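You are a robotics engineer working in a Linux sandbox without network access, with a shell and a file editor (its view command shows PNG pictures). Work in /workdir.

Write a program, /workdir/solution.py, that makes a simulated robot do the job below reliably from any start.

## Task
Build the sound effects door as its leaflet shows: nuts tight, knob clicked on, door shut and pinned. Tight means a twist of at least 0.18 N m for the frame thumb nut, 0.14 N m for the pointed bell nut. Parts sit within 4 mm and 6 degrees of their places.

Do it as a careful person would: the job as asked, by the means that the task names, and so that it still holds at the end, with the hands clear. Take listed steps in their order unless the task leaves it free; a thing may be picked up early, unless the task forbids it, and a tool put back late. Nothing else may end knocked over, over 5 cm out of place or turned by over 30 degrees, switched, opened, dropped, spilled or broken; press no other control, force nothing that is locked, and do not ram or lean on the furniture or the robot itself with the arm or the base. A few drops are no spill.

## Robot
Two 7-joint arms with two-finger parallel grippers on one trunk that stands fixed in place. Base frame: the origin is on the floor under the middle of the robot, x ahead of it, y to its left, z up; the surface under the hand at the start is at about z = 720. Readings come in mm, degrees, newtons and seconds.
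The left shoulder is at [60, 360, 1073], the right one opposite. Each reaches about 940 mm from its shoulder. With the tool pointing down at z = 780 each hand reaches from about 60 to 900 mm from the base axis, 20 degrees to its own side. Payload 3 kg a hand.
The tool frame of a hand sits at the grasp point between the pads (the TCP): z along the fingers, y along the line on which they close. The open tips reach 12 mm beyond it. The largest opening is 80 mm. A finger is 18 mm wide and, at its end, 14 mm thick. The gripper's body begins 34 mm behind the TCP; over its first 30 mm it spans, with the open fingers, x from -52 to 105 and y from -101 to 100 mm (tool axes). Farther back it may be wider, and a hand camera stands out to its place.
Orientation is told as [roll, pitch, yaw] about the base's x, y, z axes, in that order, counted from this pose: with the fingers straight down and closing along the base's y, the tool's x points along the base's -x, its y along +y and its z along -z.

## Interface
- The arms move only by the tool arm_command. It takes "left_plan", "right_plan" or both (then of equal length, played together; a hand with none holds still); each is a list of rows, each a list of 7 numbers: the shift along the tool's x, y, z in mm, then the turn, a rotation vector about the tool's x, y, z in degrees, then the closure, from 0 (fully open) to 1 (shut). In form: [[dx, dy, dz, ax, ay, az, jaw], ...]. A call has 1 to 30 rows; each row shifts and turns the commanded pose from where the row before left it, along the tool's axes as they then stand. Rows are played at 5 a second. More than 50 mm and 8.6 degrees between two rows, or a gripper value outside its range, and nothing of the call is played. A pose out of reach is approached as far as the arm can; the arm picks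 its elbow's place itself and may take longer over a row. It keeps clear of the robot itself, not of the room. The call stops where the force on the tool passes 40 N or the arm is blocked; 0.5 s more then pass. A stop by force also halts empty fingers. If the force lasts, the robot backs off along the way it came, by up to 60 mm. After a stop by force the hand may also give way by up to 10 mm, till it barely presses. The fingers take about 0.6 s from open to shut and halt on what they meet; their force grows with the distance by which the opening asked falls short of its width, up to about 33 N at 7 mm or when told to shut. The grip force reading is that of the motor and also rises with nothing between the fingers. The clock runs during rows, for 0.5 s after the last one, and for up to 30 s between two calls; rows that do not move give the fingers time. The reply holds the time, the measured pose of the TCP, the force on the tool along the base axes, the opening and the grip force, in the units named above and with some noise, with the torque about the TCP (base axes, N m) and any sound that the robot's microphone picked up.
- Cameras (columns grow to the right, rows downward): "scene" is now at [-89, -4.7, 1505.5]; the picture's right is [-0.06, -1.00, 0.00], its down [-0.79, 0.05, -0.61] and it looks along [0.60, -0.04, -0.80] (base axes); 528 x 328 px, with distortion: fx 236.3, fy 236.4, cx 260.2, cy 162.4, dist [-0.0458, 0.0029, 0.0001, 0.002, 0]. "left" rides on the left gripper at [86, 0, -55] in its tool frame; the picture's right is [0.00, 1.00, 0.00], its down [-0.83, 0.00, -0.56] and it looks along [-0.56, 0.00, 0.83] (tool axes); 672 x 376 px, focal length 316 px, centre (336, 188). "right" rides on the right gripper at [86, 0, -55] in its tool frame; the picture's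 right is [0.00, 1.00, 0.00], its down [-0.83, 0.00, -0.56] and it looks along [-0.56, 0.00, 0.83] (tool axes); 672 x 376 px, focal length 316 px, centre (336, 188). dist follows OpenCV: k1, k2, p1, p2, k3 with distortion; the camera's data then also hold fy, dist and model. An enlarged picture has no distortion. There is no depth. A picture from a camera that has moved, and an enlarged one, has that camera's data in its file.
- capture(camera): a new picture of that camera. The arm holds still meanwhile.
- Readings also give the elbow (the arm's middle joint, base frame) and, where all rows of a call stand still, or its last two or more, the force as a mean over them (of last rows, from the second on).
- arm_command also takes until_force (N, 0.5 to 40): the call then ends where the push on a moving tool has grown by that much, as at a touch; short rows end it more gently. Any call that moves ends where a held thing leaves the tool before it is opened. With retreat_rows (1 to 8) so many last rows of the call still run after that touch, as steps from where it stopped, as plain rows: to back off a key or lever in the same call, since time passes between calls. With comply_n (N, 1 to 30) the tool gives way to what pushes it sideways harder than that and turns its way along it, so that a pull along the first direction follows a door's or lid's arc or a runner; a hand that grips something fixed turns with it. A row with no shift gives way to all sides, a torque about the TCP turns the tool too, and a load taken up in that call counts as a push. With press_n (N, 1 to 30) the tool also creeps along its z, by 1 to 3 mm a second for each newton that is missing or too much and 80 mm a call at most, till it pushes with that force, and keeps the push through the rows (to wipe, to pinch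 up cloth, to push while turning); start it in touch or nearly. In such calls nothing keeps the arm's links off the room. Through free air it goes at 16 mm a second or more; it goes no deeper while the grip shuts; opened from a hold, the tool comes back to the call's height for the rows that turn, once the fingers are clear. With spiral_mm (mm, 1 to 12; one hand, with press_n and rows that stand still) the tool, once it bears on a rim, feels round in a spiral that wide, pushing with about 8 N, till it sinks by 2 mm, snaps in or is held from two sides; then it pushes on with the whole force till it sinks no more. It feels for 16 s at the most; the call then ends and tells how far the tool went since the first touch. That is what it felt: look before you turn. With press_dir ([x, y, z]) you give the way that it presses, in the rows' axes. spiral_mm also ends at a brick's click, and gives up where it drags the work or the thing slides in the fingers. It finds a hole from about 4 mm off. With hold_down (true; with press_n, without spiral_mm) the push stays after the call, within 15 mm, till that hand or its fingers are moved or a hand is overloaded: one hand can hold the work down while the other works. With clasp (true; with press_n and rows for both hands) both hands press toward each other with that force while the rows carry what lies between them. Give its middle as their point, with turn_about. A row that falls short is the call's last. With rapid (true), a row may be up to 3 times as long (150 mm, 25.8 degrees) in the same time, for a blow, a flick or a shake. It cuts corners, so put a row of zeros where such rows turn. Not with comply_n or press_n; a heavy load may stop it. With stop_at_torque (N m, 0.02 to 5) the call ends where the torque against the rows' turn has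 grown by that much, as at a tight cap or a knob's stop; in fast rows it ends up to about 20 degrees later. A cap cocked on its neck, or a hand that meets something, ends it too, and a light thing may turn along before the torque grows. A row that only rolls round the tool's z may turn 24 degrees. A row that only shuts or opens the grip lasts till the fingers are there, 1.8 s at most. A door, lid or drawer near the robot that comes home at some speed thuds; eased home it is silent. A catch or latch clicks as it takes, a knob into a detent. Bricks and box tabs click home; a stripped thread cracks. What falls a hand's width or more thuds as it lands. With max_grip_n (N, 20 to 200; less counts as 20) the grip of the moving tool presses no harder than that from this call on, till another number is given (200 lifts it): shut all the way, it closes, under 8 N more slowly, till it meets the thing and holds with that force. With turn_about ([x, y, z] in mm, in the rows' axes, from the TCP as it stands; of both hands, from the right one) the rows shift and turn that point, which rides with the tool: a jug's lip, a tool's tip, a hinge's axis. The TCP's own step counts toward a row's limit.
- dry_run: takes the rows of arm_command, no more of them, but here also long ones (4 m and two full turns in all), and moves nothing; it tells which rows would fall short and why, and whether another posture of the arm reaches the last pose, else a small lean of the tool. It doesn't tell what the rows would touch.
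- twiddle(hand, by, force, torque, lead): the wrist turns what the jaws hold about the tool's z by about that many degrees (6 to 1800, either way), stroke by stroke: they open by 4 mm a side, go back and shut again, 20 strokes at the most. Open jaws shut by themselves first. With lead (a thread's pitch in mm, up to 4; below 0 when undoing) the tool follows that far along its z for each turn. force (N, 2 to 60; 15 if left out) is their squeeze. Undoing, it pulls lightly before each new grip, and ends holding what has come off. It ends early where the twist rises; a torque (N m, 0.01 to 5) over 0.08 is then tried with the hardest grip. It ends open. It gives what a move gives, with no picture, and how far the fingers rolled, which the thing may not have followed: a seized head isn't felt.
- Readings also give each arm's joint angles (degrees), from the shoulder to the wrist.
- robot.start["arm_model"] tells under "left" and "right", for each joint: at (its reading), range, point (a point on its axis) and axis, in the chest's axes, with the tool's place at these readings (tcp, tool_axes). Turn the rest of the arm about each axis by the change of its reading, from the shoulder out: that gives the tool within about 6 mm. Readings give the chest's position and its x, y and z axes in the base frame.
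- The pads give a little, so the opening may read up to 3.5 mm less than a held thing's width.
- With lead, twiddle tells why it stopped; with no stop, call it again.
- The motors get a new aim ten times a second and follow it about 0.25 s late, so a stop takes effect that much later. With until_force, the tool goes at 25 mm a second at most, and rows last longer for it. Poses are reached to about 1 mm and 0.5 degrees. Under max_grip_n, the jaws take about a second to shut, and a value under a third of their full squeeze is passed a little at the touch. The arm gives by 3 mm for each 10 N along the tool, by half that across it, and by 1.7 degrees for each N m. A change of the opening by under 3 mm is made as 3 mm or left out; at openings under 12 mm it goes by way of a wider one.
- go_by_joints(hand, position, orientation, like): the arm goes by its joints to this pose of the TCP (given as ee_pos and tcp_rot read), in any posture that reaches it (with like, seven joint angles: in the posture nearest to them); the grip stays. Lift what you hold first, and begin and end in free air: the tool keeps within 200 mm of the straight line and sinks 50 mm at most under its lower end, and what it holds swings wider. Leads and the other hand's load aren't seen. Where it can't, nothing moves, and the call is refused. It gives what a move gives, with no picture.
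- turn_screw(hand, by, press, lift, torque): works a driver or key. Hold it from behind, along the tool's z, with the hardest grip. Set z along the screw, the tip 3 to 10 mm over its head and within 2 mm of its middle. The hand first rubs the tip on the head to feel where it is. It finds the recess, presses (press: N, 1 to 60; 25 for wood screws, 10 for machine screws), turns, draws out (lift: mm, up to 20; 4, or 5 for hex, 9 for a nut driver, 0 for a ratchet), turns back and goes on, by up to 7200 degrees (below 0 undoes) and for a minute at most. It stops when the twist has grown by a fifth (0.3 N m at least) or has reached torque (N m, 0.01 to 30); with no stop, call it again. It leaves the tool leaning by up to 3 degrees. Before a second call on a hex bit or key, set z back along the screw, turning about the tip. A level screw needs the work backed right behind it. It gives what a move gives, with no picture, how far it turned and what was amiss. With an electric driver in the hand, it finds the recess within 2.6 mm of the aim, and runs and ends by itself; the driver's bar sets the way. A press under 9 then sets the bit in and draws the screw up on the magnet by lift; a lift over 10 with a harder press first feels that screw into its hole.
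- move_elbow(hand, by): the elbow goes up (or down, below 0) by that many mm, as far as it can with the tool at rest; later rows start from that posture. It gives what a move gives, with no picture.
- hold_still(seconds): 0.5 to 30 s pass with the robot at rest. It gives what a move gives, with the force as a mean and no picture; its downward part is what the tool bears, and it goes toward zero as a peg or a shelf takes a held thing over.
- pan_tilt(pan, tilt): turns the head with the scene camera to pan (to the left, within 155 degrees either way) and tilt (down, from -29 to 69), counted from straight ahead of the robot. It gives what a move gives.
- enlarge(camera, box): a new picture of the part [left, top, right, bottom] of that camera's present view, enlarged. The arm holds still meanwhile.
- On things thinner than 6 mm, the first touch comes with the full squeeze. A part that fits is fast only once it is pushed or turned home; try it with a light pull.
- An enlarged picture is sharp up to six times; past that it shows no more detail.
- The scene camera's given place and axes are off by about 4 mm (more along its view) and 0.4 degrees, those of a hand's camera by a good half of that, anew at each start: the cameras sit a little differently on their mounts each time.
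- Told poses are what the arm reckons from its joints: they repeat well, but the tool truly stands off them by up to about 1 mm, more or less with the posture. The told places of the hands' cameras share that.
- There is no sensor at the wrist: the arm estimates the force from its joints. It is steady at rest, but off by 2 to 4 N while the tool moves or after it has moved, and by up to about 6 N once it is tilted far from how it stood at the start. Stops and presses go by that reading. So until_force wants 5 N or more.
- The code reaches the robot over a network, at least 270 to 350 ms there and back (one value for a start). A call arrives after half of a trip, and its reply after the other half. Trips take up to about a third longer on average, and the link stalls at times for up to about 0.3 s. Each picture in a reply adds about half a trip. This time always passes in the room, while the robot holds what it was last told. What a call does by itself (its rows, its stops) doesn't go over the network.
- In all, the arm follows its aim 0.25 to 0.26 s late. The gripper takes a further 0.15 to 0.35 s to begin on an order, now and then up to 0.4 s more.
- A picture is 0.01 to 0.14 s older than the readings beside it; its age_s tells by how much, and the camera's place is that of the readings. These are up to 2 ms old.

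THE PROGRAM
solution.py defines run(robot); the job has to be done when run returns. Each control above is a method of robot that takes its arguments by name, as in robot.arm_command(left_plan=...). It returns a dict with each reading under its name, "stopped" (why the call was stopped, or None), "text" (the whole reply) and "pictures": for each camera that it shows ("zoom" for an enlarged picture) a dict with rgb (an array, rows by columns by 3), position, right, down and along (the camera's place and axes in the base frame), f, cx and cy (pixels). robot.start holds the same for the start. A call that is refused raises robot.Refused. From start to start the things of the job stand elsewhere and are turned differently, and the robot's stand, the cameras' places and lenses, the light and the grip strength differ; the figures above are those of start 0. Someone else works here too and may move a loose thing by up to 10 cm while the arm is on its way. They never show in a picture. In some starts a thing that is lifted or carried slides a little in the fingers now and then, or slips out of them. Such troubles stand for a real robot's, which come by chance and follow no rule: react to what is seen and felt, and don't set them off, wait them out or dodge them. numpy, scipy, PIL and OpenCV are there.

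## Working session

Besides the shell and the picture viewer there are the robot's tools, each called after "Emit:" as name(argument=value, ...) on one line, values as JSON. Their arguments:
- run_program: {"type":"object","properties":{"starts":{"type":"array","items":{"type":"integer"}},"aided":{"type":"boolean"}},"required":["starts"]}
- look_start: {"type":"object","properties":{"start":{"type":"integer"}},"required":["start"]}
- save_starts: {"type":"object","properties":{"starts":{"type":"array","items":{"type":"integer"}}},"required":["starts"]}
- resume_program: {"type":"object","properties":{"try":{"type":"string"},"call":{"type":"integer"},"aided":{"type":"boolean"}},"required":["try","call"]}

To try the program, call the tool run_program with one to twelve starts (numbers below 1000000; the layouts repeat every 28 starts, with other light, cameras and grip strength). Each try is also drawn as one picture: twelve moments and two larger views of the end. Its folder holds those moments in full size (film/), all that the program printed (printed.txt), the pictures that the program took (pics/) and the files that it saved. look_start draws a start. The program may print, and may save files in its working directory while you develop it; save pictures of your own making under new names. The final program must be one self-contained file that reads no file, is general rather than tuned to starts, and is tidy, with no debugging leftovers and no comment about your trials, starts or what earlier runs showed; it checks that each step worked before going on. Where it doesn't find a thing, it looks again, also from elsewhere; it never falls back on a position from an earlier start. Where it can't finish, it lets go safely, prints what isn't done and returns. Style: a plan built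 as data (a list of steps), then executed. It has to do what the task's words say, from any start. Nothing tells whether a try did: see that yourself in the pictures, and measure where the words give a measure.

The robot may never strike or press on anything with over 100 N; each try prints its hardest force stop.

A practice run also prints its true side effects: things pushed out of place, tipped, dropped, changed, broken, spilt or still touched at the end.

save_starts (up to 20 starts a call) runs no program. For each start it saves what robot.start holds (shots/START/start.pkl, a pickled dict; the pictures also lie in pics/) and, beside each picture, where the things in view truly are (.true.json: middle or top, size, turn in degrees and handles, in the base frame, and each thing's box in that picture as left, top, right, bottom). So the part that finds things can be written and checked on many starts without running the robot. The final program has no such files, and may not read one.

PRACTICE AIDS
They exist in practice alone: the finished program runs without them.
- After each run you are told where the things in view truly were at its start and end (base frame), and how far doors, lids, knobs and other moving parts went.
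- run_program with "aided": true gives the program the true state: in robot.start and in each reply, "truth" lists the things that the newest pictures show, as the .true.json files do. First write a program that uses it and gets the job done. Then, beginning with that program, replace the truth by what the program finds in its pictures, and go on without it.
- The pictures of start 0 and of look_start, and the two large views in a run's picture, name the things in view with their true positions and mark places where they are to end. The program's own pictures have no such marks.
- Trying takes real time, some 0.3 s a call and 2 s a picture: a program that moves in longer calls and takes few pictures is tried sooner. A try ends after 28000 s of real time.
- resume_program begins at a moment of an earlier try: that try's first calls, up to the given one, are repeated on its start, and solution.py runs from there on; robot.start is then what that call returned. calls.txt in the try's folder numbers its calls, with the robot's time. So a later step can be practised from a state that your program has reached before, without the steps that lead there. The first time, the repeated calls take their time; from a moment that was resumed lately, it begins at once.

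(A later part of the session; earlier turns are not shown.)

```bash
cd /workdir; cat src/75_choice* src/55_grips*
```

```text
# ---------------------------------------------------------------- choosing hands, grips and viewpoints

STAND_OFF, LIFT, HOVER, SWEEP = 75.0, 55.0, 9.0, 80.0
HAND_OVER_COST, FAIR_VIEW, GOOD_ENOUGH = 1.0, 2.4, 3.0


@dataclass(eq=False)
class Stand:
    """An arm with a grip at a part, whose axes are counted anew by a symmetry."""
    arm: Arm
    grip: Grip
    symmetry: np.ndarray = None
    postures: np.ndarray = None
    cost: float = 0.0
    backing: np.ndarray = None      # the other arm's postures if it has to take the push


@dataclass
class Way:
    """The stands in which a part is held in turn, and the meetings at which it changes hands."""
    stands: list
    meetings: list
    cost: float


def stands(cell, part, grips, path, backings=None):
    """For each arm and grip the best stand on a path of tool poses, a function of the tool's pose in the part."""
    helpers = {arm: backings(arm.other) if backings else [(None, 0)] for arm in cell.arms}
    found = []
    for offset in (0, 10, 20) if part.kind in ROUND else (0,):
        cases = list(itertools.product(grips, part.symmetries @ turn(Z, offset)))
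        paths = np.array([path(symmetry @ grip.tool) for grip, symmetry in cases])
        for arm, backing, extra in [(arm, *helper) for arm in cell.arms for helper in helpers[arm]]:
            helper = arm.other.berth(backing) if backings else arm.other.solids(arm.other.parked, loaded=False)
            postures, costs = arm.rate(cell.room(helper, without=[part]), paths, [grip.opening for grip, _ in cases])
            found += [Stand(arm, *cases[i], postures[i], costs[i] + cases[i][0].cost / 2 + extra, backing)
                      for i in np.flatnonzero(np.isfinite(costs))]
        if cheapest(found) < 1:
            break
    return list({(stand.arm, stand.grip): stand for stand in sorted(found, key=lambda stand: -stand.cost)}.values())


def cheapest(found):
    return min((stand.cost for stand in found), default=np.inf)


def picks(cell, part, pose, grips=None):
    return stands(cell, part, grips or grips_for(part.kind),
                  lambda tool: [pose @ tool @ shift(0, 0, -STAND_OFF), pose @ tool, shift(0, 0, LIFT) @ pose @ tool])


def placings(cell, step):
    part, seat = cell[step.part], step.seat(cell)
    lead_in, home = seat @ shift(0, 0, step.depth + HOVER) @ shift(step.lead_in), seat @ shift(0, 0, step.drop)
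    grips = [grip for grip in grips_for(part.kind)
             if grip.fits and grip.tilt < step.tilt + 1 and abs(grip.tool[2, 1]) < 0.5]
    backings = functools.partial(fingertip_backings, cell, seat @ shift(0, 0, -step.backed)) if step.backed else None
    return stands(cell, part, grips, lambda tool: [lead_in @ tool, home @ tool, home @ tool @ shift(0, 0, -STAND_OFF)],
                  backings)


def fingertip_backings(cell, point, arm):
    """A few pairs of postures, standing off and close, in which shut fingertips take a push along a pose's -z."""
    tips, push = shut_fingers(), -point[:3, 2]
    paths, costs = [], []
    for aside, down, roll in itertools.product(range(-60, 61, 12), range(0, 61, 12), range(0, 360, 20)):
        along = -apply(turn(Z, aside), push) * np.cos(np.radians(down)) - Z * np.sin(np.radians(down))
        turned = align(Z, along) @ turn(Z, roll)
        depths = apply(turned, tips) @ push
        nearest = apply(turned, tips[depths < depths.min() + 0.5].mean(axis=0))
        if angle_between(along, -push) < 62 and abs(turned[2, 1]) < 0.6:
            paths.append([shift(point[:3, 3] + away * push - nearest) @ turned for away in (40, 10)])
            costs.append(angle_between(along, -push) / 150)
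    postures, rated = arm.rate(cell.room(), np.array(paths), 0)
    return [(postures[i], rated[i] + costs[i]) for i in np.argsort(rated + costs)[:7:3] if np.isfinite(rated[i])]


def swings(cell, ajar):
    """The stands in which a hand can take the door by its top and swing it shut from this angle."""
    door, arc = cell["door"], [door_seat(cell, angle) for angle in np.linspace(ajar, NEARLY_SHUT, int(ajar / 5) + 2)]
    if cell.room(without=cell.built()).clearance(carry(np.array(arc), door.shape.solids), 5).min() < 5:
        return []
    with supposing(cell):
        cell["knob"].pose = None
        return stands(cell, door, SWING_HOLDS, lambda tool: [arc[0] @ tool @ shift(0, 0, -STAND_OFF)]
                      + [pose @ tool for pose in arc] + [arc[-1] @ tool @ shift(0, 0, -STAND_OFF)])


def meeting(cell, part, giver, taker):
    """Postures in which one stand can hand a part to another, or None."""
    spin = partners(part.kind, giver.grip)[taker.grip]
    tools = {giver.arm: giver.grip.tool, taker.arm: spin @ taker.grip.tool}
    middle = np.mean([tool[:3, 3] for tool in tools.values()], axis=0)
    turns = Rotation.random(1500, random_state=0).as_matrix()
    inward = {arm: unit([0.4, -np.sign(arm.shoulder[1]), -0.8]) for arm in tools}
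    awkward = sum(angle_between(turns @ tool[:3, 2], inward[arm]) ** 2 for arm, tool in tools.items())
    turned = np.array([frame(rotation) @ shift(-middle) for rotation in turns[np.argsort(awkward)[:40]]])
    room = cell.room(without=[part])
    places = np.array([(x, y, z) for z in (890, 970, 1070) for x in (430, 520) for y in (0, 130, -130)])
    for place in places[np.argsort(cell.table.margin(places) < 70, kind="stable")]:
        poses = shift(place) @ turned
        poses = poses[room.clearance(carry(poses, part.shape.solids), 40) >= 40]
        if not len(poses):
            continue
        rated = [arm.rate(room, np.stack([poses @ tool @ shift(0, 0, -STAND_OFF), poses @ tool], axis=1), 60)
                 for arm, tool in tools.items()]
        costs = rated[0][1] + rated[1][1]
        for i in np.argsort(costs)[:4]:
            if costs[i] < 1.5 and arms_apart(giver.arm, rated[0][0][i], rated[1][0][i]):
                return rated[0][0][i], rated[1][0][i], spin
    return None


def arms_apart(arm, postures, others):
    """Whether each arm's links keep well clear of the whole other arm."""
    for one, own, theirs in ((arm, postures, others), (arm.other, others, postures)):
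        room = Room(skin(every(one.solids(own, loaded=False)), 25.0))
        if room.clearance(one.other.link_solids(theirs), 40).min() < 40:
            return False
    return True


def best_way(cell, part, starts, ends):
    """The cheapest way from one of the starts to one of the ends, with up to two changes of hands."""
    ways = [Way([start, end], [], start.cost + end.cost) for start in starts for end in ends
            if start.arm is end.arm and start.grip is end.grip]
    best = min(ways, key=lambda way: way.cost, default=Way([], [], np.inf))
    chains = []
    for start, end in itertools.product(starts, ends):
        cost = start.cost + end.cost + HAND_OVER_COST
        if cost < best.cost and start.arm is not end.arm and end.grip in partners(part.kind, start.grip):
            chains.append(Way([start, end], [], cost))
        if cost + HAND_OVER_COST < best.cost and start.arm is end.arm:
            between = [grip for grip in partners(part.kind, start.grip) if grip in partners(part.kind, end.grip)]
            chains += [Way([start, Stand(start.arm.other, grip), end], [], cost + HAND_OVER_COST + grip.cost)
                       for grip in between if end.grip in partners(part.kind, grip)]
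    for way in sorted(chains, key=lambda way: way.cost)[:5]:
        way.meetings = [meeting(cell, part, *pair) for pair in zip(way.stands, way.stands[1:])]
        if all(way.meetings):
            return way
    return best


def first_stands(cell, part):
    arm = cell.holder(part)
    return [Stand(arm, arm.grip)] if arm else picks(cell, part, part.pose)


def way_to_fit(cell, step):
    part = cell[step.part]
    return best_way(cell, part, first_stands(cell, part), placings(cell, step))


@contextlib.contextmanager
def supposing(cell):
    """Whatever is supposed of the things meanwhile is forgotten afterwards."""
    kept = [(thing, thing.pose, thing.rest, thing.fitted_by) for thing in cell.things.values()]
    try:
        yield
    finally:
        for thing, *state in kept:
            thing.pose, thing.rest, thing.fitted_by = state


@contextlib.contextmanager
def foreseeing(cell, step):
    """The table as it will be when this step's turn has come."""
    with supposing(cell):
        for earlier in PLAN[len(cell.done):PLAN.index(step)]:
            cell.move(cell[earlier.part], earlier.seat(cell))
            cell[earlier.part].fitted_by = earlier
        yield


def choose_ajar(cell):
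    """Sets how far the door is to stand open while two hands squeeze the knob on."""
    costs = {}
    for cell.ajar in (NEARLY_SHUT, 30, 55, 80, 105):
        costs[cell.ajar] = 0
        for step in [step for step in PLAN if step.part in ("door", "knob")][:2 if cell.ajar == NEARLY_SHUT else 3]:
            with foreseeing(cell, step):
                found = placings(cell, step) if step.drive else swings(cell, cell.ajar)
            costs[cell.ajar] += cheapest(found)
        if costs[cell.ajar] < GOOD_ENOUGH:
            break
    cell.ajar = min(costs, key=costs.get)


def free_spots(cell, part, rest):
    """Spots of the bare table on which a part could rest so, the roomiest and handiest first."""
    yaws = [0] if part.kind in ROUND and abs(rest[2, 2]) > 0.9 else range(0, 360, 30)
    spots = np.array([on_table(x, y, yaw) for x in range(340, 760, 25) for y in range(-500, 501, 25) for yaw in yaws])
    points = apply_each(spots @ rest, part.skin[::max(1, len(part.skin) // 40)])
    others = np.vstack([thing.points()[::3] for thing in cell.known() if thing is not part] + [cell.table.clutter])
    room = cKDTree(others[:, :2]).query(points[..., :2], distance_upper_bound=70)[0].min(axis=1)
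    to_plinth = np.linalg.norm(spots[:, :2, 3] - cell["plinth"].pose[:2, 3], axis=1)
    costs = (np.maximum(70 - room, 0) / 30 + np.maximum(230 - to_plinth, 0) / 60
             + np.hypot(spots[:, 0, 3] - 480, spots[:, 1, 3] / 2) / 150)
    margins = cell.table.margin(points).min(axis=1)
    costs += np.maximum(110 - margins, 0) / 50 + np.random.default_rng(0).uniform(0, 0.6, len(costs))
    usable = np.flatnonzero((room > 22) & (margins > 40))
    return spots[usable[np.argsort(costs[usable])]]


def better_spots(cell, part):
    """Spots and rests for a part: lying as usual, or else as it has fallen."""
    usual = RESTS[part.kind][0]
    yield from ((spot, usual) for spot in free_spots(cell, part, usual)[:24])
    for rest in RESTS[part.kind][1:]:
        if abs(rest[2, 2] - part.rest[2, 2]) < 0.2:
            yield from ((spot, rest) for spot in free_spots(cell, part, rest)[:8])


def way_to_better_spot(cell, step, cost_as_it_lies=np.inf):
    """A way to a spot from which the part can be fitted better when its turn has come, that spot and the rest on it."""
    part = cell[step.part]
    starts = first_stands(cell, part)
    with foreseeing(cell, step):
        ends = placings(cell, step)
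    best, least = None, 2 * cost_as_it_lies
    for spot, rest in better_spots(cell, part):
        if least <= cheapest(starts) + 2 * cheapest(ends) + 1.5:
            break
        with foreseeing(cell, step):
            later = best_way(cell, part, picks(cell, part, spot @ rest), ends).cost
        if 2 * later < least:
            way = best_way(cell, part, starts, picks(cell, part, spot @ rest))
            if way.cost + 2 * later < least:
                best, least = (way, spot, rest), way.cost + 2 * later
    return best


def sweep_paths(cell, part, room, outward):
    """Paths of shut fingertips that come down behind a part and push it over free ground, with their costs."""
    points, middle = part.points(), part.middle()
    low, high = points[:, 2].min(), points[:, 2].max() + 4
    leans = itertools.product((5, 25, 40, 55), (0, 25, -25, 50, -50), (0, 90, 180, 270))
    turns = [turn(Z, outward + aside) @ turn(Y, -tilt) @ TOOL_DOWN @ turn(Z, roll) for tilt, aside, roll in leans]
    tools = np.array([shift(*middle[:2], low + 4 - apply(turned, shut_fingers())[:, 2].min()) @ turned
                      for turned in turns])
    tools = tools[TABLE_Z + height_over_table(carry(tools, PALM_SOLIDS)) > min(high, low + 12)]
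    hand = skin(single(hand_solids(np.eye(4)[None], 0)), 4.0)
    for push in (heading(side) for side in CHANCE.uniform(0, 30) + np.arange(0, 360, 30)):
        slides = np.array([shift(length * push + 3 * Z) @ part.pose for length in np.linspace(0, SWEEP, 8)[1:]])
        goal, moves = middle + SWEEP * push, (LIFT * Z, 0 * Z, SWEEP * push, (SWEEP - 8) * push + LIFT * Z)
        if room.clearance(carry(slides, part.shape.solids), 3, False).min() < 2 or cell.table.margin(goal) < 60:
            continue
        cost = np.hypot(goal[0] - 480, goal[1] / 2) / 40 - min(room.tree.query(goal)[0], 120) / 30
        for tool, touching in zip(tools, apply_each(tools, hand)):
            touching, across = touching[touching[:, 2] < high], np.cross(Z, push)
            ahead = points[np.abs((points - middle) @ across) < np.abs((touching - middle) @ across).max() + 5]
            behind = shift(((ahead @ push).min() - (touching @ push).max() - 6) * push) @ tool
            yield [shift(move) @ behind for move in moves], cost + np.linalg.norm(behind[:2, 3] - middle[:2]) / 50


def best_sweep(cell, part):
    """The arm that can best push a part to where it may be gripped, and its postures; or None."""
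    cases = []
    for arm in cell.arms:
        room = cell.room(arm.other.berth(arm.other.parked), without=[part])
        found = list(sweep_paths(cell, part, room, azimuth(part.middle() - arm.shoulder)))
        if found:
            postures, rated = arm.rate(room, np.array([path for path, _ in found]), 0)
            rated += [cost for _, cost in found]
            cases += [(-rated[i], arm, postures[i]) for i in np.flatnonzero(np.isfinite(rated))]
    return best_first(cases)[0][1:] if cases else None


def aim(target, side, elevation, distance):
    """The pose of a camera that looks at a target from a side."""
    along = -heading(side) * np.cos(np.radians(elevation)) - Z * np.sin(np.radians(elevation))
    right = heading(side + 90)
    return frame(np.array([right, np.cross(along, right), along]).T, target - distance * along)


def viewpoint(cell, arm, eyes, costs, keep_off):
    """The best posture that the arm can get to for one of the camera poses, turned any way about its view; its cost."""
    order = np.argsort(costs)
    order = order[np.isfinite(np.take(costs, order))]
    room, rolls = cell.room(keep_off), [turn(Z, roll) @ inv(LENS) for roll in range(0, 360, 45)]
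    best, least, blocked = None, np.inf, 0
    for first in range(0, len(order), 12):
        if costs[order[first]] + 0.4 > least or blocked > 6:
            break
        batch = np.repeat(order[first:first + 12], len(rolls))
        tools = np.array([eyes[i] @ rolls[k % len(rolls)] for k, i in enumerate(batch)])
        roomy = np.flatnonzero(room.clearance(hand_solids(tools, 80), 35) >= 35)
        if len(roomy):
            postures, rated = arm.rate(room, tools[roomy, None], 80)
            rated += np.take(costs, batch[roomy]) + np.abs(postures[:, 0] - arm.joints).max(axis=1) / 400
            for i in np.argsort(rated)[:3]:
                if rated[i] < least:
                    if arm.route(arm.parked, postures[i, 0], room, [0.8]) is None:
                        blocked += 1
                    else:
                        best, least = postures[i, 0], rated[i]
    return best, least


def watch_posts(cell, step, stand):
    """Postures from which the other hand sees a hovering part, so that two sides are seen in all, and their cost."""
    worker, part, groups = stand.arm, cell[step.part], []
    with supposing(cell):
        hovering = part.pose = step.seat(cell) @ shift(0, 0, step.depth + HOVER) @ stand.symmetry
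        for mark in apply(hovering, step.marks):
            for points in (part.points(), np.vstack([thing.points() for thing in cell.built()])):
                distances = np.linalg.norm(points - mark, axis=1)
                groups.append(CHANCE.choice(points[distances < distances.min() + 25], 80))
        solids = [solid for thing in cell.known() for solid in thing.solids()]
    tool, points = hovering @ stand.grip.tool, np.vstack(groups)
    solids += single(hand_solids(tool[None], stand.grip.width) + worker.link_solids(stand.postures[1]))
    carried = carry(worker.tool(stand.postures[:2]) @ inv(stand.grip.tool), part.shape.solids)
    keep_off = worker.berth(stand.postures) + carried
    middle = points.mean(axis=0)

    def shown(eye):
        local = apply(inv(eye), points)
        in_view = np.all(np.abs(local[:, :2]) < HAND_VIEW * local[:, 2:], axis=1)
        seen = in_view & ~hidden(points, eye[:3, 3], solids, -0.8)
        return seen.reshape(len(groups), -1).mean(axis=1).min()

    eyes = [aim(middle, side, elevation, distance) for side in CHANCE.uniform(0, 20) + np.arange(0, 360, 20)
            for elevation in (12, 25, 40, 55) for distance in (230, 320)]
    costs = np.array([4 * max(0.45 - share, 0) if share > 0.08 else np.inf for share in map(shown, eyes)])
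    costs += [np.linalg.norm(eye[:3, 3] - middle) / 300 for eye in eyes]
    sights, postures, total = [tool @ LENS] if shown(tool @ LENS) > 0.15 else [], [], []
    while len(sights) < 2:
        alike = [sum(2 * (unit(middle - sight[:3, 3]) @ eye[:3, 2]) ** 4 for sight in sights) for eye in eyes]
        posture, cost = viewpoint(cell, worker.other, eyes, costs + alike, keep_off)
        if posture is None:
            return [], np.inf
        postures.append(posture)
        total.append(cost)
        sights.append(worker.other.tool(posture) @ LENS)
    return postures, max(total)


def watched_way(cell, step):
    """The best way to fit a part for which the other hand can watch, and that hand's postures."""
    part = cell[step.part]
    starts, ends, best, least = first_stands(cell, part), placings(cell, step), (None, None), np.inf
    for _ in range(5):
        way = best_way(cell, part, starts, ends)
        if way.cost + FAIR_VIEW >= least:
            break
        end = way.stands[-1]
        posts, cost = watch_posts(cell, step, end)
        if way.cost + cost < least:
            best, least = (way, posts), way.cost + cost
        ends.remove(end)
        for other in ends:
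            other.cost += np.clip(cost - FAIR_VIEW, 0, 2) / 2 * (other.arm is end.arm)
    return best


# ---------------------------------------------------------------- ways to hold a part

NUT_LEAN = 6


class Grip:
    """A pose of the tool in a part's frame, with the openings on the part and clear of it."""

    def __init__(self, tool, width, cost):
        self.tool, self.width, self.opening, self.cost = tool, width, width + 9, cost
        self.tilt = angle_between(tool[:3, 2], -Z)
        self.fits = True    # whether the part may be fitted in this grip


def holds(point, closing, width, tilts, cost=0.0, untilted=-Z):
    """Pads round a point and closing along a line, with the tool tilted about that line (0 is from the top)."""
    found = []
    for tilt, side in itertools.product(tilts, (1, -1)):
        along, across = apply(turn(closing, tilt), untilted), side * closing
        pads = frame(np.array([np.cross(across, along), across, along]).T, point)
        found.append(Grip(pads @ shift(0, 0, -PAD_MIDDLE), width, cost))
    return found


def tip_drop(tilt):
    """How far the fingertips' lowest corner lies under the middle of the pads."""
    return 8.5 * abs(np.cos(np.radians(tilt))) + 8.75 * abs(np.sin(np.radians(tilt)))


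def upright_holds(width, tips, tilts=(0, 14, 25, 35, 45, 53)):
    """Holds on a round part that keep the fingertips so high over its foot; the last ones reach a little farther."""
    cases = [(0, tilt, tilt / 200) for tilt in tilts] + [(6.5, 45, 1.2)]
    return [grip for back, tilt, cost in cases
            for grip in holds((back, 0, tips + tip_drop(tilt)), Y, width, [tilt], cost)]


def nut_holds(width, tips):
    """A nut can still be turned by a tool that leans a little, if no upright one reaches it."""
    return upright_holds(width, tips) + holds((0, 0, tips + tip_drop(NUT_LEAN)), Y, width, [NUT_LEAN], 2.5)


def post_holds(x, y, width, middle):
    return (holds((x, y, 151), X, width, range(-120, 121, 15))
            + holds((x, y, middle), X, width, (70, 90, 110), 0.1)
            + holds((0, -1, -17), X, 20, (90, 105, 120, 135), 0.4))


def pin_holds():
    found = holds((0, 0, 42), Y, 13.7, (0, 10, 20), 0.1)
    for tilt in (40, 50, 65, 90, 115, 130):
        found += holds((tip_drop(90 - tilt) - 4.8, 0, 35), Y, 13.7, [tilt])
    for tilt in (65, 90, 115):
        found += holds((tip_drop(90 - tilt) - 4.8, 0, 14), Y, 5.9, [tilt], 0.3)
    for tilt in (0, 20, -20, 40, -40):
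        found += holds((tip_drop(tilt) - 4.8, 0, PIN_LENGTH / 2), Z, PIN_LENGTH, [tilt], 0.8, -X)
    return found


HOLDS = {
    "hinge post": post_holds(0, -1, 28, 75),
    "latch post": post_holds(-4.55, 1, 37, 45),
    "door": holds((0, 0, 146), Y, 12, (0, 15, 30, -15, -30)),
    "lintel": [grip for x in (36, -36, 52, -52, 87, -87) for tilt in (0, 20, -20)
               for grip in holds((x, 0, 3 + tip_drop(tilt)), Y, 28, [tilt], abs(x) / 300 + abs(tilt) / 200)],
    "thumb nut": nut_holds(25.5, 3.5),
    "bell nut": nut_holds(21.5, 3.0),
    "dome": upright_holds(50, 2.0),
    "knob": upright_holds(27, 9.0),
    "pin": pin_holds(),
}
SWING_HOLDS = [grip for x, z in ((0, 158), (25, 158), (0, 150))     # high ones keep the palm over the posts' studs
               for grip in holds((x, 0, z), Y, 12, (0, 15, 30, -15, -30))]


PINCHES = {  # where else a part can be pinched: the point, the line of closing and the width
    "hinge post": [((0, 0, z), line, width) for z in (151, 75) for line, width in ((Y, 28), (unit(X - Y), 38.6))],
    "latch post": [(point, line, width) for z in (151, 45)
                   for point, line, width in (((-4.55, 1, z), X, 37), ((0, 0, z), Y, 28))],
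    "door": [(KNUCKLE + (-1.5, 0, 5.5 + low), Z, 11) for low in (0, HINGE_SPACING)] + [(HASP_EYE - 3.5 * Z, Z, 7)],
    "lintel": [((x, 0, 9), line, width) for x in (36, -36, 87, -87) for line, width in ((Y, 28), (Z, LINTEL_HEIGHT))],
    "thumb nut": [((0, 0, 9.6), Y, 25.5), ((0, 0, 7.5), Z, 15)],
    "bell nut": [((0, 0, 8), Y, 21.5), ((0, 0, 11.75), Z, 23.5)],
    "dome": [((0, 0, 4), Y, 50)],
    "knob": [((0, 0, 18), Y, 27), ((0, 0, 13.25), Z, 26.5)],
    "pin": [((0, 0, 33), Y, 13.7)],
}


def fallen_holds(kind):
    """Holds from above for each way in which a part can come to lie, with the fingertips clear of the table."""
    found = []
    for rest, (point, line, width) in itertools.product(RESTS[kind], PINCHES[kind]):
        slope = abs(rest[2, :3] @ line)
        if slope < 0.4 and rest is not LAID_OUT[kind]:
            up = unit(np.cross(np.cross(line, rest[2, :3]), line))
            depth = apply(rest, point)[2] - 2.5 - slope * (width / 2 + 19)
            for tilt in (0, 22, -22, 45, -45):
                pads = point + max(tip_drop(tilt) - depth, -2) * up
                found += holds(pads, line, width, [tilt], 1 + abs(tilt) / 200, -up)
    if kind == "door":
        found += holds((0, 0, 11), Y, 12, (180, 150, 210), 1) + holds((-42, 0, 70), Y, 12, (-90, -120, -60), 1)
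    for grip in found:
        grip.fits = False
    return found


def hands_of(grips, spin=np.eye(4), back=0.0, closed=False):
    tools = spin @ np.array([grip.tool for grip in grips]) @ shift(0, 0, -back)
    return hand_solids(tools, [grip.width if closed else grip.opening for grip in grips])


@functools.cache
def grips_for(kind):
    """All grips on a kind of part in which only the pads touch it."""
    grips = HOLDS[kind] + fallen_holds(kind)
    clear = Room(skin(SHAPES[kind].solids, 2.5)).clearance(hands_of(grips), table=False)
    return [grip for grip, room in zip(grips, clear) if room > 2.5]


@functools.cache
def partners(kind, first):
    """The grips in which a second hand can take a part from the first, with the part's spin between them."""
    stages = (40, False), (0, False), (0, True)
    room = Room(skin([solid for stage in stages for solid in single(hands_of([first], np.eye(4), *stage))], 4.0))
    found = {}
    for spin in [turn(Z, angle) for angle in ((180, 90, 0) if kind in ROUND else (0,))]:
        clear = np.array([room.clearance(hands_of(grips_for(kind), spin, *stage), 8, False) for stage in stages]).T
        found |= {grip: spin for grip, free in zip(grips_for(kind), clear) if np.all(free > (4, 3.5, 1.9))}
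    return found
```

```bash
cd /workdir; cat src/70_cell* src/77_survey*
```

```text
# ---------------------------------------------------------------- the robot and its table

PADS = shift(0, 0, PAD_MIDDLE)
SLIDE_IN_HAND = (0.7, 0.3, 0.7, 0.7, 1.5, 0.7)
LOOSE_ON_TABLE = (6, 6, 0.7, 0.1, 0.1, 5)
FREE = (5, 5, 5, 5, 5, 5)
NEAR, WIDE, WIDEST = (1.5, 1.2, 0.8, 0.8), (5, 2.5, 1.2, 0.8), (12, 8, 5, 2.5, 1.2, 0.8)
SLIDES = (2, -2, 4, -4, 6.5, -6.5, 9, -9, 13, -13, 20, -20)
STANCE_ERROR = (1.2, 1.2, 1.2, 0.12, 0.12, 0.12)
NEARLY_SHUT = 2


class Cell:
    """The robot, the things on its table and what is known of where they are."""

    def __init__(self, robot):
        self.robot, self.readings = robot, dict(robot.start)
        self.arms = [Arm(self, side) for side in ("left", "right")]
        self.table, self.scene_lens, self.pan = None, np.eye(4), robot.start["head pan, tilt"][0]
        self.done, self.ajar = [], NEARLY_SHUT
        self.things = {kind: Thing(kind, kind) for kind in SHAPES if kind != "thumb nut"}
        self.things.update({name: Thing(name, "thumb nut") for name in ("first nut", "second nut")})

    def __getitem__(self, name):
        return self.things[name]

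    def call(self, control, **arguments):
        try:
            reply = getattr(self.robot, control)(**arguments)
        except self.robot.Refused as refusal:
            raise Trouble(f"{control} was refused: {refusal}") from None
        self.readings.update(reply)
        reply["stopped"] = reply.get("stopped") or next((key for key in reply if "out of reach" in key), None)
        for arm in self.arms:
            if arm.load:
                self.move(arm.load, arm.pose @ arm.in_hand)
        return reply

    def nudge(self, moves, rows=1):
        """Shifts the aims of both hands at once."""
        plans = {f"{arm.side}_plan": [[*(move @ arm.pose[:3, :3] / rows).tolist(), 0, 0, 0, arm.jaw]] * rows
                 for arm, move in moves.items()}
        return self.call("arm_command", **plans)

    def known(self):
        return [thing for thing in self.things.values() if thing.pose is not None]

    def built(self):
        return [self["plinth"]] + [thing for thing in self.things.values() if thing.fitted_by]

    def companions(self, thing):
        """A thing, and what goes with it where someone moves it."""
        return {"plinth": self.built(), "door": [thing, self["door rest"]]}.get(thing.kind, [thing])

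    def move(self, thing, pose):
        """Takes a thing to be at a pose, with all that is fitted to it."""
        for other in self.built()[1:]:
            if other.fitted_by.host == thing.name:
                self.move(other, pose @ inv(thing.pose) @ other.pose)
        thing.pose = pose

    def loose(self):
        return [thing for thing in self.known() if not thing.fitted_by and not self.holder(thing)]

    def holder(self, thing):
        return next((arm for arm in self.arms if arm.load is thing), None)

    def room(self, solids=(), without=()):
        """The things that no hand holds, and further solids that are given with many poses."""
        points = [thing.points() for thing in self.known() if not self.holder(thing) and thing not in without]
        points += [self.table.clutter] if self.table else []
        return Room(np.vstack(points + [skin(every(solids), 16.0), [[0, 0, 0]]]))

    def robot_solids(self):
        return [solid for arm in self.arms for solid in single(arm.solids(arm.joints, loaded=False))]

    def zoom(self, camera, size, middle, half):
        """The data of an enlargement, whose box is kept within a picture of that size."""
        middle = np.clip(middle, half + 0.01, size - half - 0.01)
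        return self.call("enlarge", camera=camera, box=np.r_[middle - half, middle + half].tolist())["pictures"]["zoom"]

    def enlarge(self, picture, point, across):
        """An enlarged picture that is about so many mm high round a point, if the point is in view."""
        local = apply(inv(picture.eye), point)
        if local[2] < 20 or not picture.shows(picture.pixels(local)):
            return []
        half = picture.size / 2 / np.clip(picture.size[1] * local[2] / (picture.f * across), 1.5, 6)
        data = self.zoom(picture.camera, picture.size, picture.pixels(local) + 0.5, half)
        return [Picture(data, picture.camera, picture.stance, picture.lens, picture.blockers)]

    def park(self):
        for arm in sorted(self.arms, key=lambda arm: -abs(arm.pose[1, 3])):
            arm.park()

    def overview(self, aside=0):
        """One sharp picture of all the table within reach, pieced together from enlargements of the scene."""
        self.park()
        self.call("pan_tilt", pan=self.pan + aside, tilt=48)
        scene, tiles = self.robot.start["pictures"]["scene"], []
        size = np.array(scene["rgb"].shape[1::-1])
        half = size / 2 * scene["f"] / OVERVIEW_FOCUS
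        for sight in map(np.array, itertools.product((0, -0.49, 0.49), (-0.12, 0.17, -0.41))):
            middle = sight * (1 + scene["dist"][0] * (sight @ sight)) * scene["f"] + (scene["cx"], scene["cy"])
            tiles.append(self.zoom("scene", size, middle, half))
        return Picture(stitched(tiles), "scene", told_pose(tiles[0]), self.scene_lens, self.robot_solids())

    def pivot(self, thing):
        """The unknown pose of a fitted part's pivot on its host; after its step it is expected right on its seat."""
        step, to_host = thing.fitted_by, inv(self[thing.fitted_by.host].pose)
        pose, seat = (to_host @ whole @ shift(step.pivot) for whole in (thing.pose, step.seat(self)))
        if step not in self.done:
            return Unknown(pose, step.play)
        spin = azimuth((inv(seat) @ pose)[:2, 0])
        spin = spin if thing.kind in ROUND + ("door",) else 180 * round(spin / 180)
        return Unknown(seat @ turn(Z, spin), np.multiply(step.play, (1, 1, 0.25, 1, 1, 1)), pose)

    def chain(self, thing, chains, camera, doubt=1.0, slid=0):
        """The links of a thing's pose, with the freedoms that it has where it is."""
        if thing not in chains:
            arm, step = self.holder(thing), thing.fitted_by
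            if arm:
                slide = np.multiply(SLIDE_IN_HAND, (doubt, 1, doubt, 1, doubt, 1))
                slide += 0 if camera == arm.side else STANCE_ERROR
                chains[thing] = [arm.pose, Unknown(PADS @ turn(Y, slid), slide), inv(PADS) @ arm.in_hand]
            elif step:
                host = self.chain(self[step.host], chains, camera)
                chains[thing] = host + [self.pivot(thing), inv(shift(step.pivot))]
            elif thing.rest is None:
                chains[thing] = [Unknown(thing.pose @ shift(thing.centre), FREE), shift(-thing.centre)]
            else:
                chains[thing] = [Unknown(thing.spot(), LOOSE_ON_TABLE), thing.rest]
        return chains[thing]

    def attempt(self, pictures, things, reaches, slid=0):
        """One fit of things to pictures: the things' chains and the shares of their edges that were found."""
        camera, chains, errors = pictures[0].camera, {}, {id(pictures[0].stance): np.eye(4)}
        views = [(picture, [picture.stance, errors.setdefault(id(picture.stance), Unknown(np.eye(4), STANCE_ERROR)),
                            picture.lens], picture.blockers, []) for picture in pictures]
        items = [(thing.shape, self.chain(thing, chains, camera, reaches[0] / 1.5, slid)) for thing in things]
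        others = [solid for thing in self.known() if thing not in things for solid in thing.solids()]
        return chains, np.array(fit(views, items, others, reaches))

    def merit(self, chains, shares):
        """How well a fit explains its pictures; a slide in a hand has to earn its keep."""
        slides = [twist(inv(PADS) @ chain[1].pose) for thing, chain in chains.items() if self.holder(thing)]
        return shares.sum() - min(0.02 * np.abs(slides).sum(), 0.2)

    def measure(self, pictures, things, needed=None, least=0.5):
        """Fits things to pictures, in the terms of the first picture's stance.

        Returns the needed things that agree too little with the pictures; if there are any, nothing changes.
        """
        chains, shares = self.attempt(pictures, things, NEAR)
        wider = [(WIDE, 0, 0.97, shares.size), (WIDEST, 0, 0.6, shares.size)]
        wider += [(WIDE, slid, 0.8, 1) for slid in SLIDES if self.holder(things[0])]
        for reaches, slid, enough, count in wider:
            if shares[:count].min() < enough:
                other = self.attempt(pictures, things, reaches, slid)
                if self.merit(*other) > self.merit(chains, shares) + 0.02:
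                    chains, shares = other
        unseen = [thing for thing, share in zip(things, shares) if share < least and thing in (needed or things)]
        if not unseen:
            moved = list(things) + (self.built() if self["plinth"] in chains else [])
            for thing, chain in [(thing, self.chain(thing, chains, pictures[0].camera)) for thing in moved]:
                thing.pose = chain_pose(chain)
                if self.holder(thing):
                    self.holder(thing).in_hand = chain_pose(chain[1:])
        return unseen


# ---------------------------------------------------------------- finding the kit

LARGE = ("plinth", "door", "hinge post", "latch post", "lintel")
SMALL = ("first nut", "second nut", "bell nut", "pin", "knob", "dome")
FAINT, LIKELY, CONFIRMED, SURE = 0.3, 0.5, 0.62, 0.8
LEAN = 8
SCENE_ERROR, MOUNT_ERROR = (4, 4, 5, 0.4, 0.4, 0.4), (3, 3, 5, 0.3, 0.3, 0.3)


def sightings(cell, search, thing, rests, middle, radius, lean=0):
    others = [other for other in cell.known() if other not in cell.companions(thing) and not cell.holder(other)]
    return search.find(thing, rests, middle, radius, others, cell.table, lean)


def relocate(cell, thing, pose, rest):
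    cell.move(thing, pose)
    thing.rest = rest
    if rest is None:
        thing.rest_as_it_is()
    elif thing.kind == "door" and np.allclose(rest, LAID_OUT["door"]):
        cell["door rest"].pose = thing.spot()


def hand_view(cell, point, distance, elevation, unlike=()):
    """A picture of a point by the nearest empty hand that can see it, from another side than some others; or None."""
    sides = itertools.product(range(0, 360, 30), (elevation, elevation - 15, elevation - 30))
    eyes = [aim(point, side, lowered, distance) for side, lowered in sides]
    solids = [solid for thing in cell.known() for solid in thing.solids()]
    sights = [(point + 35 * unit(eye[:3, 3] - point))[None] for eye in eyes]
    costs = [1 + eye[2, 2] + 3 * hidden(sight, eye[:3, 3], solids)[0] + CHANCE.uniform(0, 0.2)
             + sum(3 * (eye[:3, 2] @ picture.eye[:3, 2]) ** 4 for picture in unlike)
             for eye, sight in zip(eyes, sights)]
    for arm in sorted(cell.arms, key=lambda arm: np.linalg.norm(arm.shoulder - point)):
        posture, _ = viewpoint(cell, arm, eyes, costs, arm.other.berth(arm.other.waiting()))
        if posture is not None and not arm.load:
            arm.other.park()
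            arm.set_opening(80)
            arm.travel(posture)
            return arm.capture()
    return None


def views(cell, near):
    """Pictures in which to search, each with a circle: first round a place, then farther and from elsewhere."""
    overview = cell.overview()
    yield overview, near, 220
    yield hand_view(cell, near, 400, 85), near, 300
    yield overview, near, 800
    for aside in (40, -40):
        yield cell.overview(aside), 700 * heading(cell.pan + aside), 500
    places = ground(near, 620, 280)
    for place in sorted(places[cell.table.margin(places) > 0], key=lambda place: np.linalg.norm(place - near)):
        yield hand_view(cell, place, 420, 70), place, 300


def confirm(cell, thing, pose):
    """The score, pose and rest from a close look at a thing that seems to be about there, as it is laid out."""
    middle = apply(pose, thing.centre)
    with supposing(cell):
        relocate(cell, thing, pose, LAID_OUT[thing.kind])
        picture = hand_view(cell, middle, 190 + thing.size / 2, 65)
    if picture is None:
        return NOT_FOUND
    return sightings(cell, Search(picture), thing, [LAID_OUT[thing.kind]], middle, 25 + thing.size / 5)[0]


def fallen_rests(thing):
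    """The ways in which a part may lie on the table or on the plinth, or stand in its holder."""
    raised = [shift(0, 0, PLINTH_HEIGHT) @ rest for rest in RESTS[thing.kind]]
    return RESTS[thing.kind] + raised + ([LAID_OUT["door"]] if thing.kind == "door" else [])


def weigh(cell, thing, pose, rest, pictures, searches):
    """The score, pose and rest that a guess comes to in several pictures; with no rest it is free in all ways."""
    others = [other for other in cell.known() if not (rest is LAID_OUT["door"] and other.kind == "door rest")]
    solids = [solid for other in others for solid in other.solids()]
    with supposing(cell):
        thing.pose, thing.rest = pose if rest is not None else climb(thing, pose, searches, solids), rest
        chains, (share,) = cell.attempt(pictures, [thing], WIDE if rest is not None else (2.5, 1.2, 0.8))
    pose = chain_pose(chains[thing])
    paint = np.mean([search.paint_scores(thing, pose[None], solids) for search in searches])
    sunken = apply(pose, thing.skin)[:, 2].min() < TABLE_Z - 3
    if sunken or overlaps(thing, pose, [other for other in others if other.firm], 3):
        return 0.0, pose, rest
    return share * min(1.0, 0.25 + paint) * (1 if rest is not None else 0.92), pose, rest


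def examine(cell, thing, pose):
    """The score, pose and rest from two close looks at a thing that seems to be about there, however it lies."""
    pictures, searches, guesses = [], [], []
    for _ in range(2):
        with supposing(cell):
            thing.pose, middle = pose, apply(pose, thing.centre)
            picture = hand_view(cell, middle, 190 + thing.size / 2, 65, [search.picture for search in searches])
        if picture is None:
            break
        searches.append(Search(picture))
        found = sightings(cell, searches[-1], thing, fallen_rests(thing), middle, 45 + thing.size / 5, LEAN)
        guesses += [case for case in distinct(found, thing) if case[0] > FAINT][:8]
        if not guesses:
            return NOT_FOUND
        pose = best_first(guesses)[0][1]
        pictures += [picture] + (cell.enlarge(picture, apply(pose, thing.centre), 80) if thing.kind in ROUND else [])
    cases = [NOT_FOUND] + [weigh(cell, thing, pose, rest, pictures, searches) for _, pose, rest in guesses]
    if best_first(cases)[0][0] < SURE:
        cases += [weigh(cell, thing, pose, None, pictures, searches) for _, pose, _ in guesses]
    return best_first(cases)[0]


def distinct(sighted, thing):
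    """The sightings that are not much like a better one."""
    kept = []
    for case in sighted[:-1]:
        points = apply(case[1], [thing.centre, thing.centre + 30 * Z])
        if not any(rest is case[2] and np.abs(apply(pose, [thing.centre, thing.centre + 30 * Z]) - points).max() < 6
                   for _, pose, rest in kept):
            kept.append(case)
    return kept


def locate(cell, thing, near, fallen):
    """Finds a thing that is not where it was thought to be, beginning near a place.

    The longer nothing better is found, the weaker a sighting will do.
    """
    rests, lean, least, check = (fallen_rests(thing), LEAN, FAINT, examine) if fallen else (
        [LAID_OUT[thing.kind]], 0, LIKELY, confirm)
    tried, best = [np.full(3, np.inf)], NOT_FOUND
    for count, (picture, middle, radius) in enumerate(views(cell, near * (1, 1, 0) + TABLE_Z * Z)):
        found = sightings(cell, Search(picture), thing, rests, middle, radius, lean) if picture else []
        enough, most = max(0.76 - 0.03 * count, LIKELY + 0.05), len(tried) + 2
        for pose in (pose for score, pose, _ in found if score > least):
            place = apply(pose, thing.centre)
            if best[0] < enough and len(tried) < most and np.linalg.norm(tried - place, axis=1).min() > 30:
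                tried.append(place)
                best = best_first([best, check(cell, thing, pose)])[0]
        if best[0] >= enough:
            relocate(cell, thing, *best[1:])
            return cell.table.clear_round(thing.points())
    raise Trouble(f"the {thing.name} is not found")


def follow_moves(cell, search):
    """Follows the loose things that the head now sees in another place than before."""
    for thing in cell.loose():
        if thing.name in LARGE[1:] + SMALL + ("pin block",):
            found = sightings(cell, search, thing, [thing.rest], thing.middle(), 130)
            unmoved = [score for score, pose, _ in found[:-1]
                       if np.linalg.norm(apply(pose, thing.centre) - thing.middle()) < 8]
            if found[0][0] > max(unmoved + [CONFIRMED]) + 0.12:
                relocate(cell, thing, *found[0][1:])


def mount_from_fingers(pictures):
    """The share of the open fingers' edges that the best fit finds, and how the camera sits according to it."""
    guesses, cases = itertools.product(range(-6, 7, 2), range(-6, 7, 2), range(-12, 13, 3)), []
    for guess in sorted(guesses, key=lambda guess: np.linalg.norm(np.divide(guess, MOUNT_ERROR[:3]))):
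        mount = Unknown(np.eye(4), MOUNT_ERROR, shift(guess))
        views = [(picture, [LENS, mount], [], []) for picture in pictures]
        cases.append((fit(views, [(open_fingers(), [np.eye(4)])], reaches=(2.5, 1.2, 0.7))[0], mount))
        if cases[-1][0] > 0.96:
            break
    return best_first(cases)[0]


def calibrate(cell, arm):
    """Finds how a hand's camera sits on its mount, from the hand's fingers and two views of the plinth."""
    plinth, pictures = cell["plinth"], []
    arm.other.park()
    arm.set_opening(80)
    for _ in range(2):
        eyes = [aim(plinth.pose[:3, 3], side, 60, 260) for side in range(0, 360, 30)]
        costs = [sum(8 * max(eye[:2, 2] @ earlier.eye[:2, 2], 0) for earlier in pictures) + CHANCE.uniform(0, 0.5)
                 for eye in eyes]
        posture, _ = viewpoint(cell, arm, eyes, costs, arm.other.berth())
        if posture is None:
            raise Trouble(f"the {arm.side} hand cannot see the plinth")
        arm.travel(posture)
        pictures.append(arm.capture())
    fingers = [closer for side in (46, -46) for closer in cell.enlarge(pictures[-1], apply(arm.pose, (0, side, 3)), 30)]
    finger_share, mount = mount_from_fingers(fingers)
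    item = plinth.shape, cell.chain(plinth, {}, arm.side)
    shots = [(picture, [picture.stance, Unknown(np.eye(4), np.divide(STANCE_ERROR, 2)), LENS]) for picture in pictures]
    plinth_share, = fit([(picture, eye + [mount.pose], picture.blockers, []) for picture, eye in shots], [item],
                        reaches=(8, 4, 2))
    if finger_share < SURE or plinth_share < CONFIRMED:
        raise Trouble(f"the {arm.side} camera's view does not agree with its place")
    of_plinth = [(picture, eye + [mount], picture.blockers, [item]) for picture, eye in shots]
    of_fingers = [(picture, [LENS, mount], [], [(open_fingers(), [np.eye(4)])]) for picture in fingers]
    fit(of_plinth + of_fingers, [], reaches=(2, 1.2, 0.7))
    arm.lens, plinth.pose = LENS @ mount.pose, chain_pose(item[1])


def trim_scene_camera(cell, picture, plinth_spread):
    """Finds how the scene camera sits on its mount, and measures the things on the table anew."""
    things, error = cell.loose(), Unknown(np.eye(4), SCENE_ERROR, picture.lens)
    spreads = [plinth_spread if thing is cell["plinth"] else 12 for thing in things]
    chains = [[Unknown(thing.spot(), (spread, spread, 0.3, 0.1, 0.1, spread / 4)), thing.rest]
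              for thing, spread in zip(things, spreads)]
    items = [(thing.shape, chain) for thing, chain in zip(things, chains)]
    fit([(picture, [picture.stance, error], picture.blockers, [])], items, reaches=(8, 4, 2, 1.2))
    for thing, chain in zip(things, chains):
        thing.pose = chain_pose(chain)
    cell.scene_lens = picture.lens = error.pose
    picture.eye = picture.stance @ picture.lens


def survey(cell):
    """Finds everything that the head sees, and returns the parts that a hand should look at."""
    search = Search(cell.overview())
    cell.table, doubtful = Table(search), []
    for thing in cell.known():
        thing.lose()
    for name in LARGE + ("leaflet", "pin block") + SMALL:
        thing, plinth = cell[name], cell["plinth"].pose
        middle = search.middle if plinth is None else plinth[:3, 3]
        score, thing.pose, _ = sightings(cell, search, thing, [thing.rest], middle, 480)[0]
        if name in SMALL or name in LARGE and score < SURE:
            doubtful.append(thing)
        if score < LIKELY - 0.05:
            thing.pose = None
        elif name in LARGE:
            trim_scene_camera(cell, search.picture, 12)
        if name == "lintel" and cell["door"].pose is not None:
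            cell["door rest"].pose = cell["door"].spot()
    return doubtful


def make_sure_of(cell, thing):
    """Looks closely at a thing that the head has seen, and searches for it if it is not there."""
    score, thing.pose, _ = NOT_FOUND if thing.pose is None else confirm(cell, thing, thing.pose)
    if score < CONFIRMED:
        thing.pose = None
        locate(cell, thing, 600 * heading(cell.pan), fallen=False)
    relocate(cell, thing, thing.pose, thing.rest)


def align_scene_camera(cell):
    """Makes the head see the plinth where the hands have measured it."""
    picture, plinth = cell.overview(), cell["plinth"]
    score, seen, _ = sightings(cell, Search(picture), plinth, [plinth.rest], plinth.middle(), 40)[0]
    if score < LIKELY:
        raise Trouble("the head does not see the plinth where the hands did")
    amend = shift((plinth.middle() - apply(seen, plinth.centre)) * (1, 1, 0))
    for thing in cell.loose():
        if thing is not plinth:
            thing.pose = amend @ thing.pose
    picture.lens = inv(picture.stance) @ amend @ picture.eye
    trim_scene_camera(cell, picture, 0.5)


def find_kit(cell):
    """Finds all parts, and how the three cameras sit."""
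    doubtful, plinth = survey(cell), cell["plinth"]
    make_sure_of(cell, plinth)
    for arm in sorted(cell.arms, key=lambda arm: np.linalg.norm(arm.pose[:3, 3] - plinth.pose[:3, 3])):
        calibrate(cell, arm)
    align_scene_camera(cell)
    for thing in doubtful:
        if thing is not plinth:
            make_sure_of(cell, thing)
    search = Search(cell.overview())
    follow_moves(cell, search)
    cell.table.note_clutter(search, [solid for thing in cell.known() for solid in thing.solids()])
```

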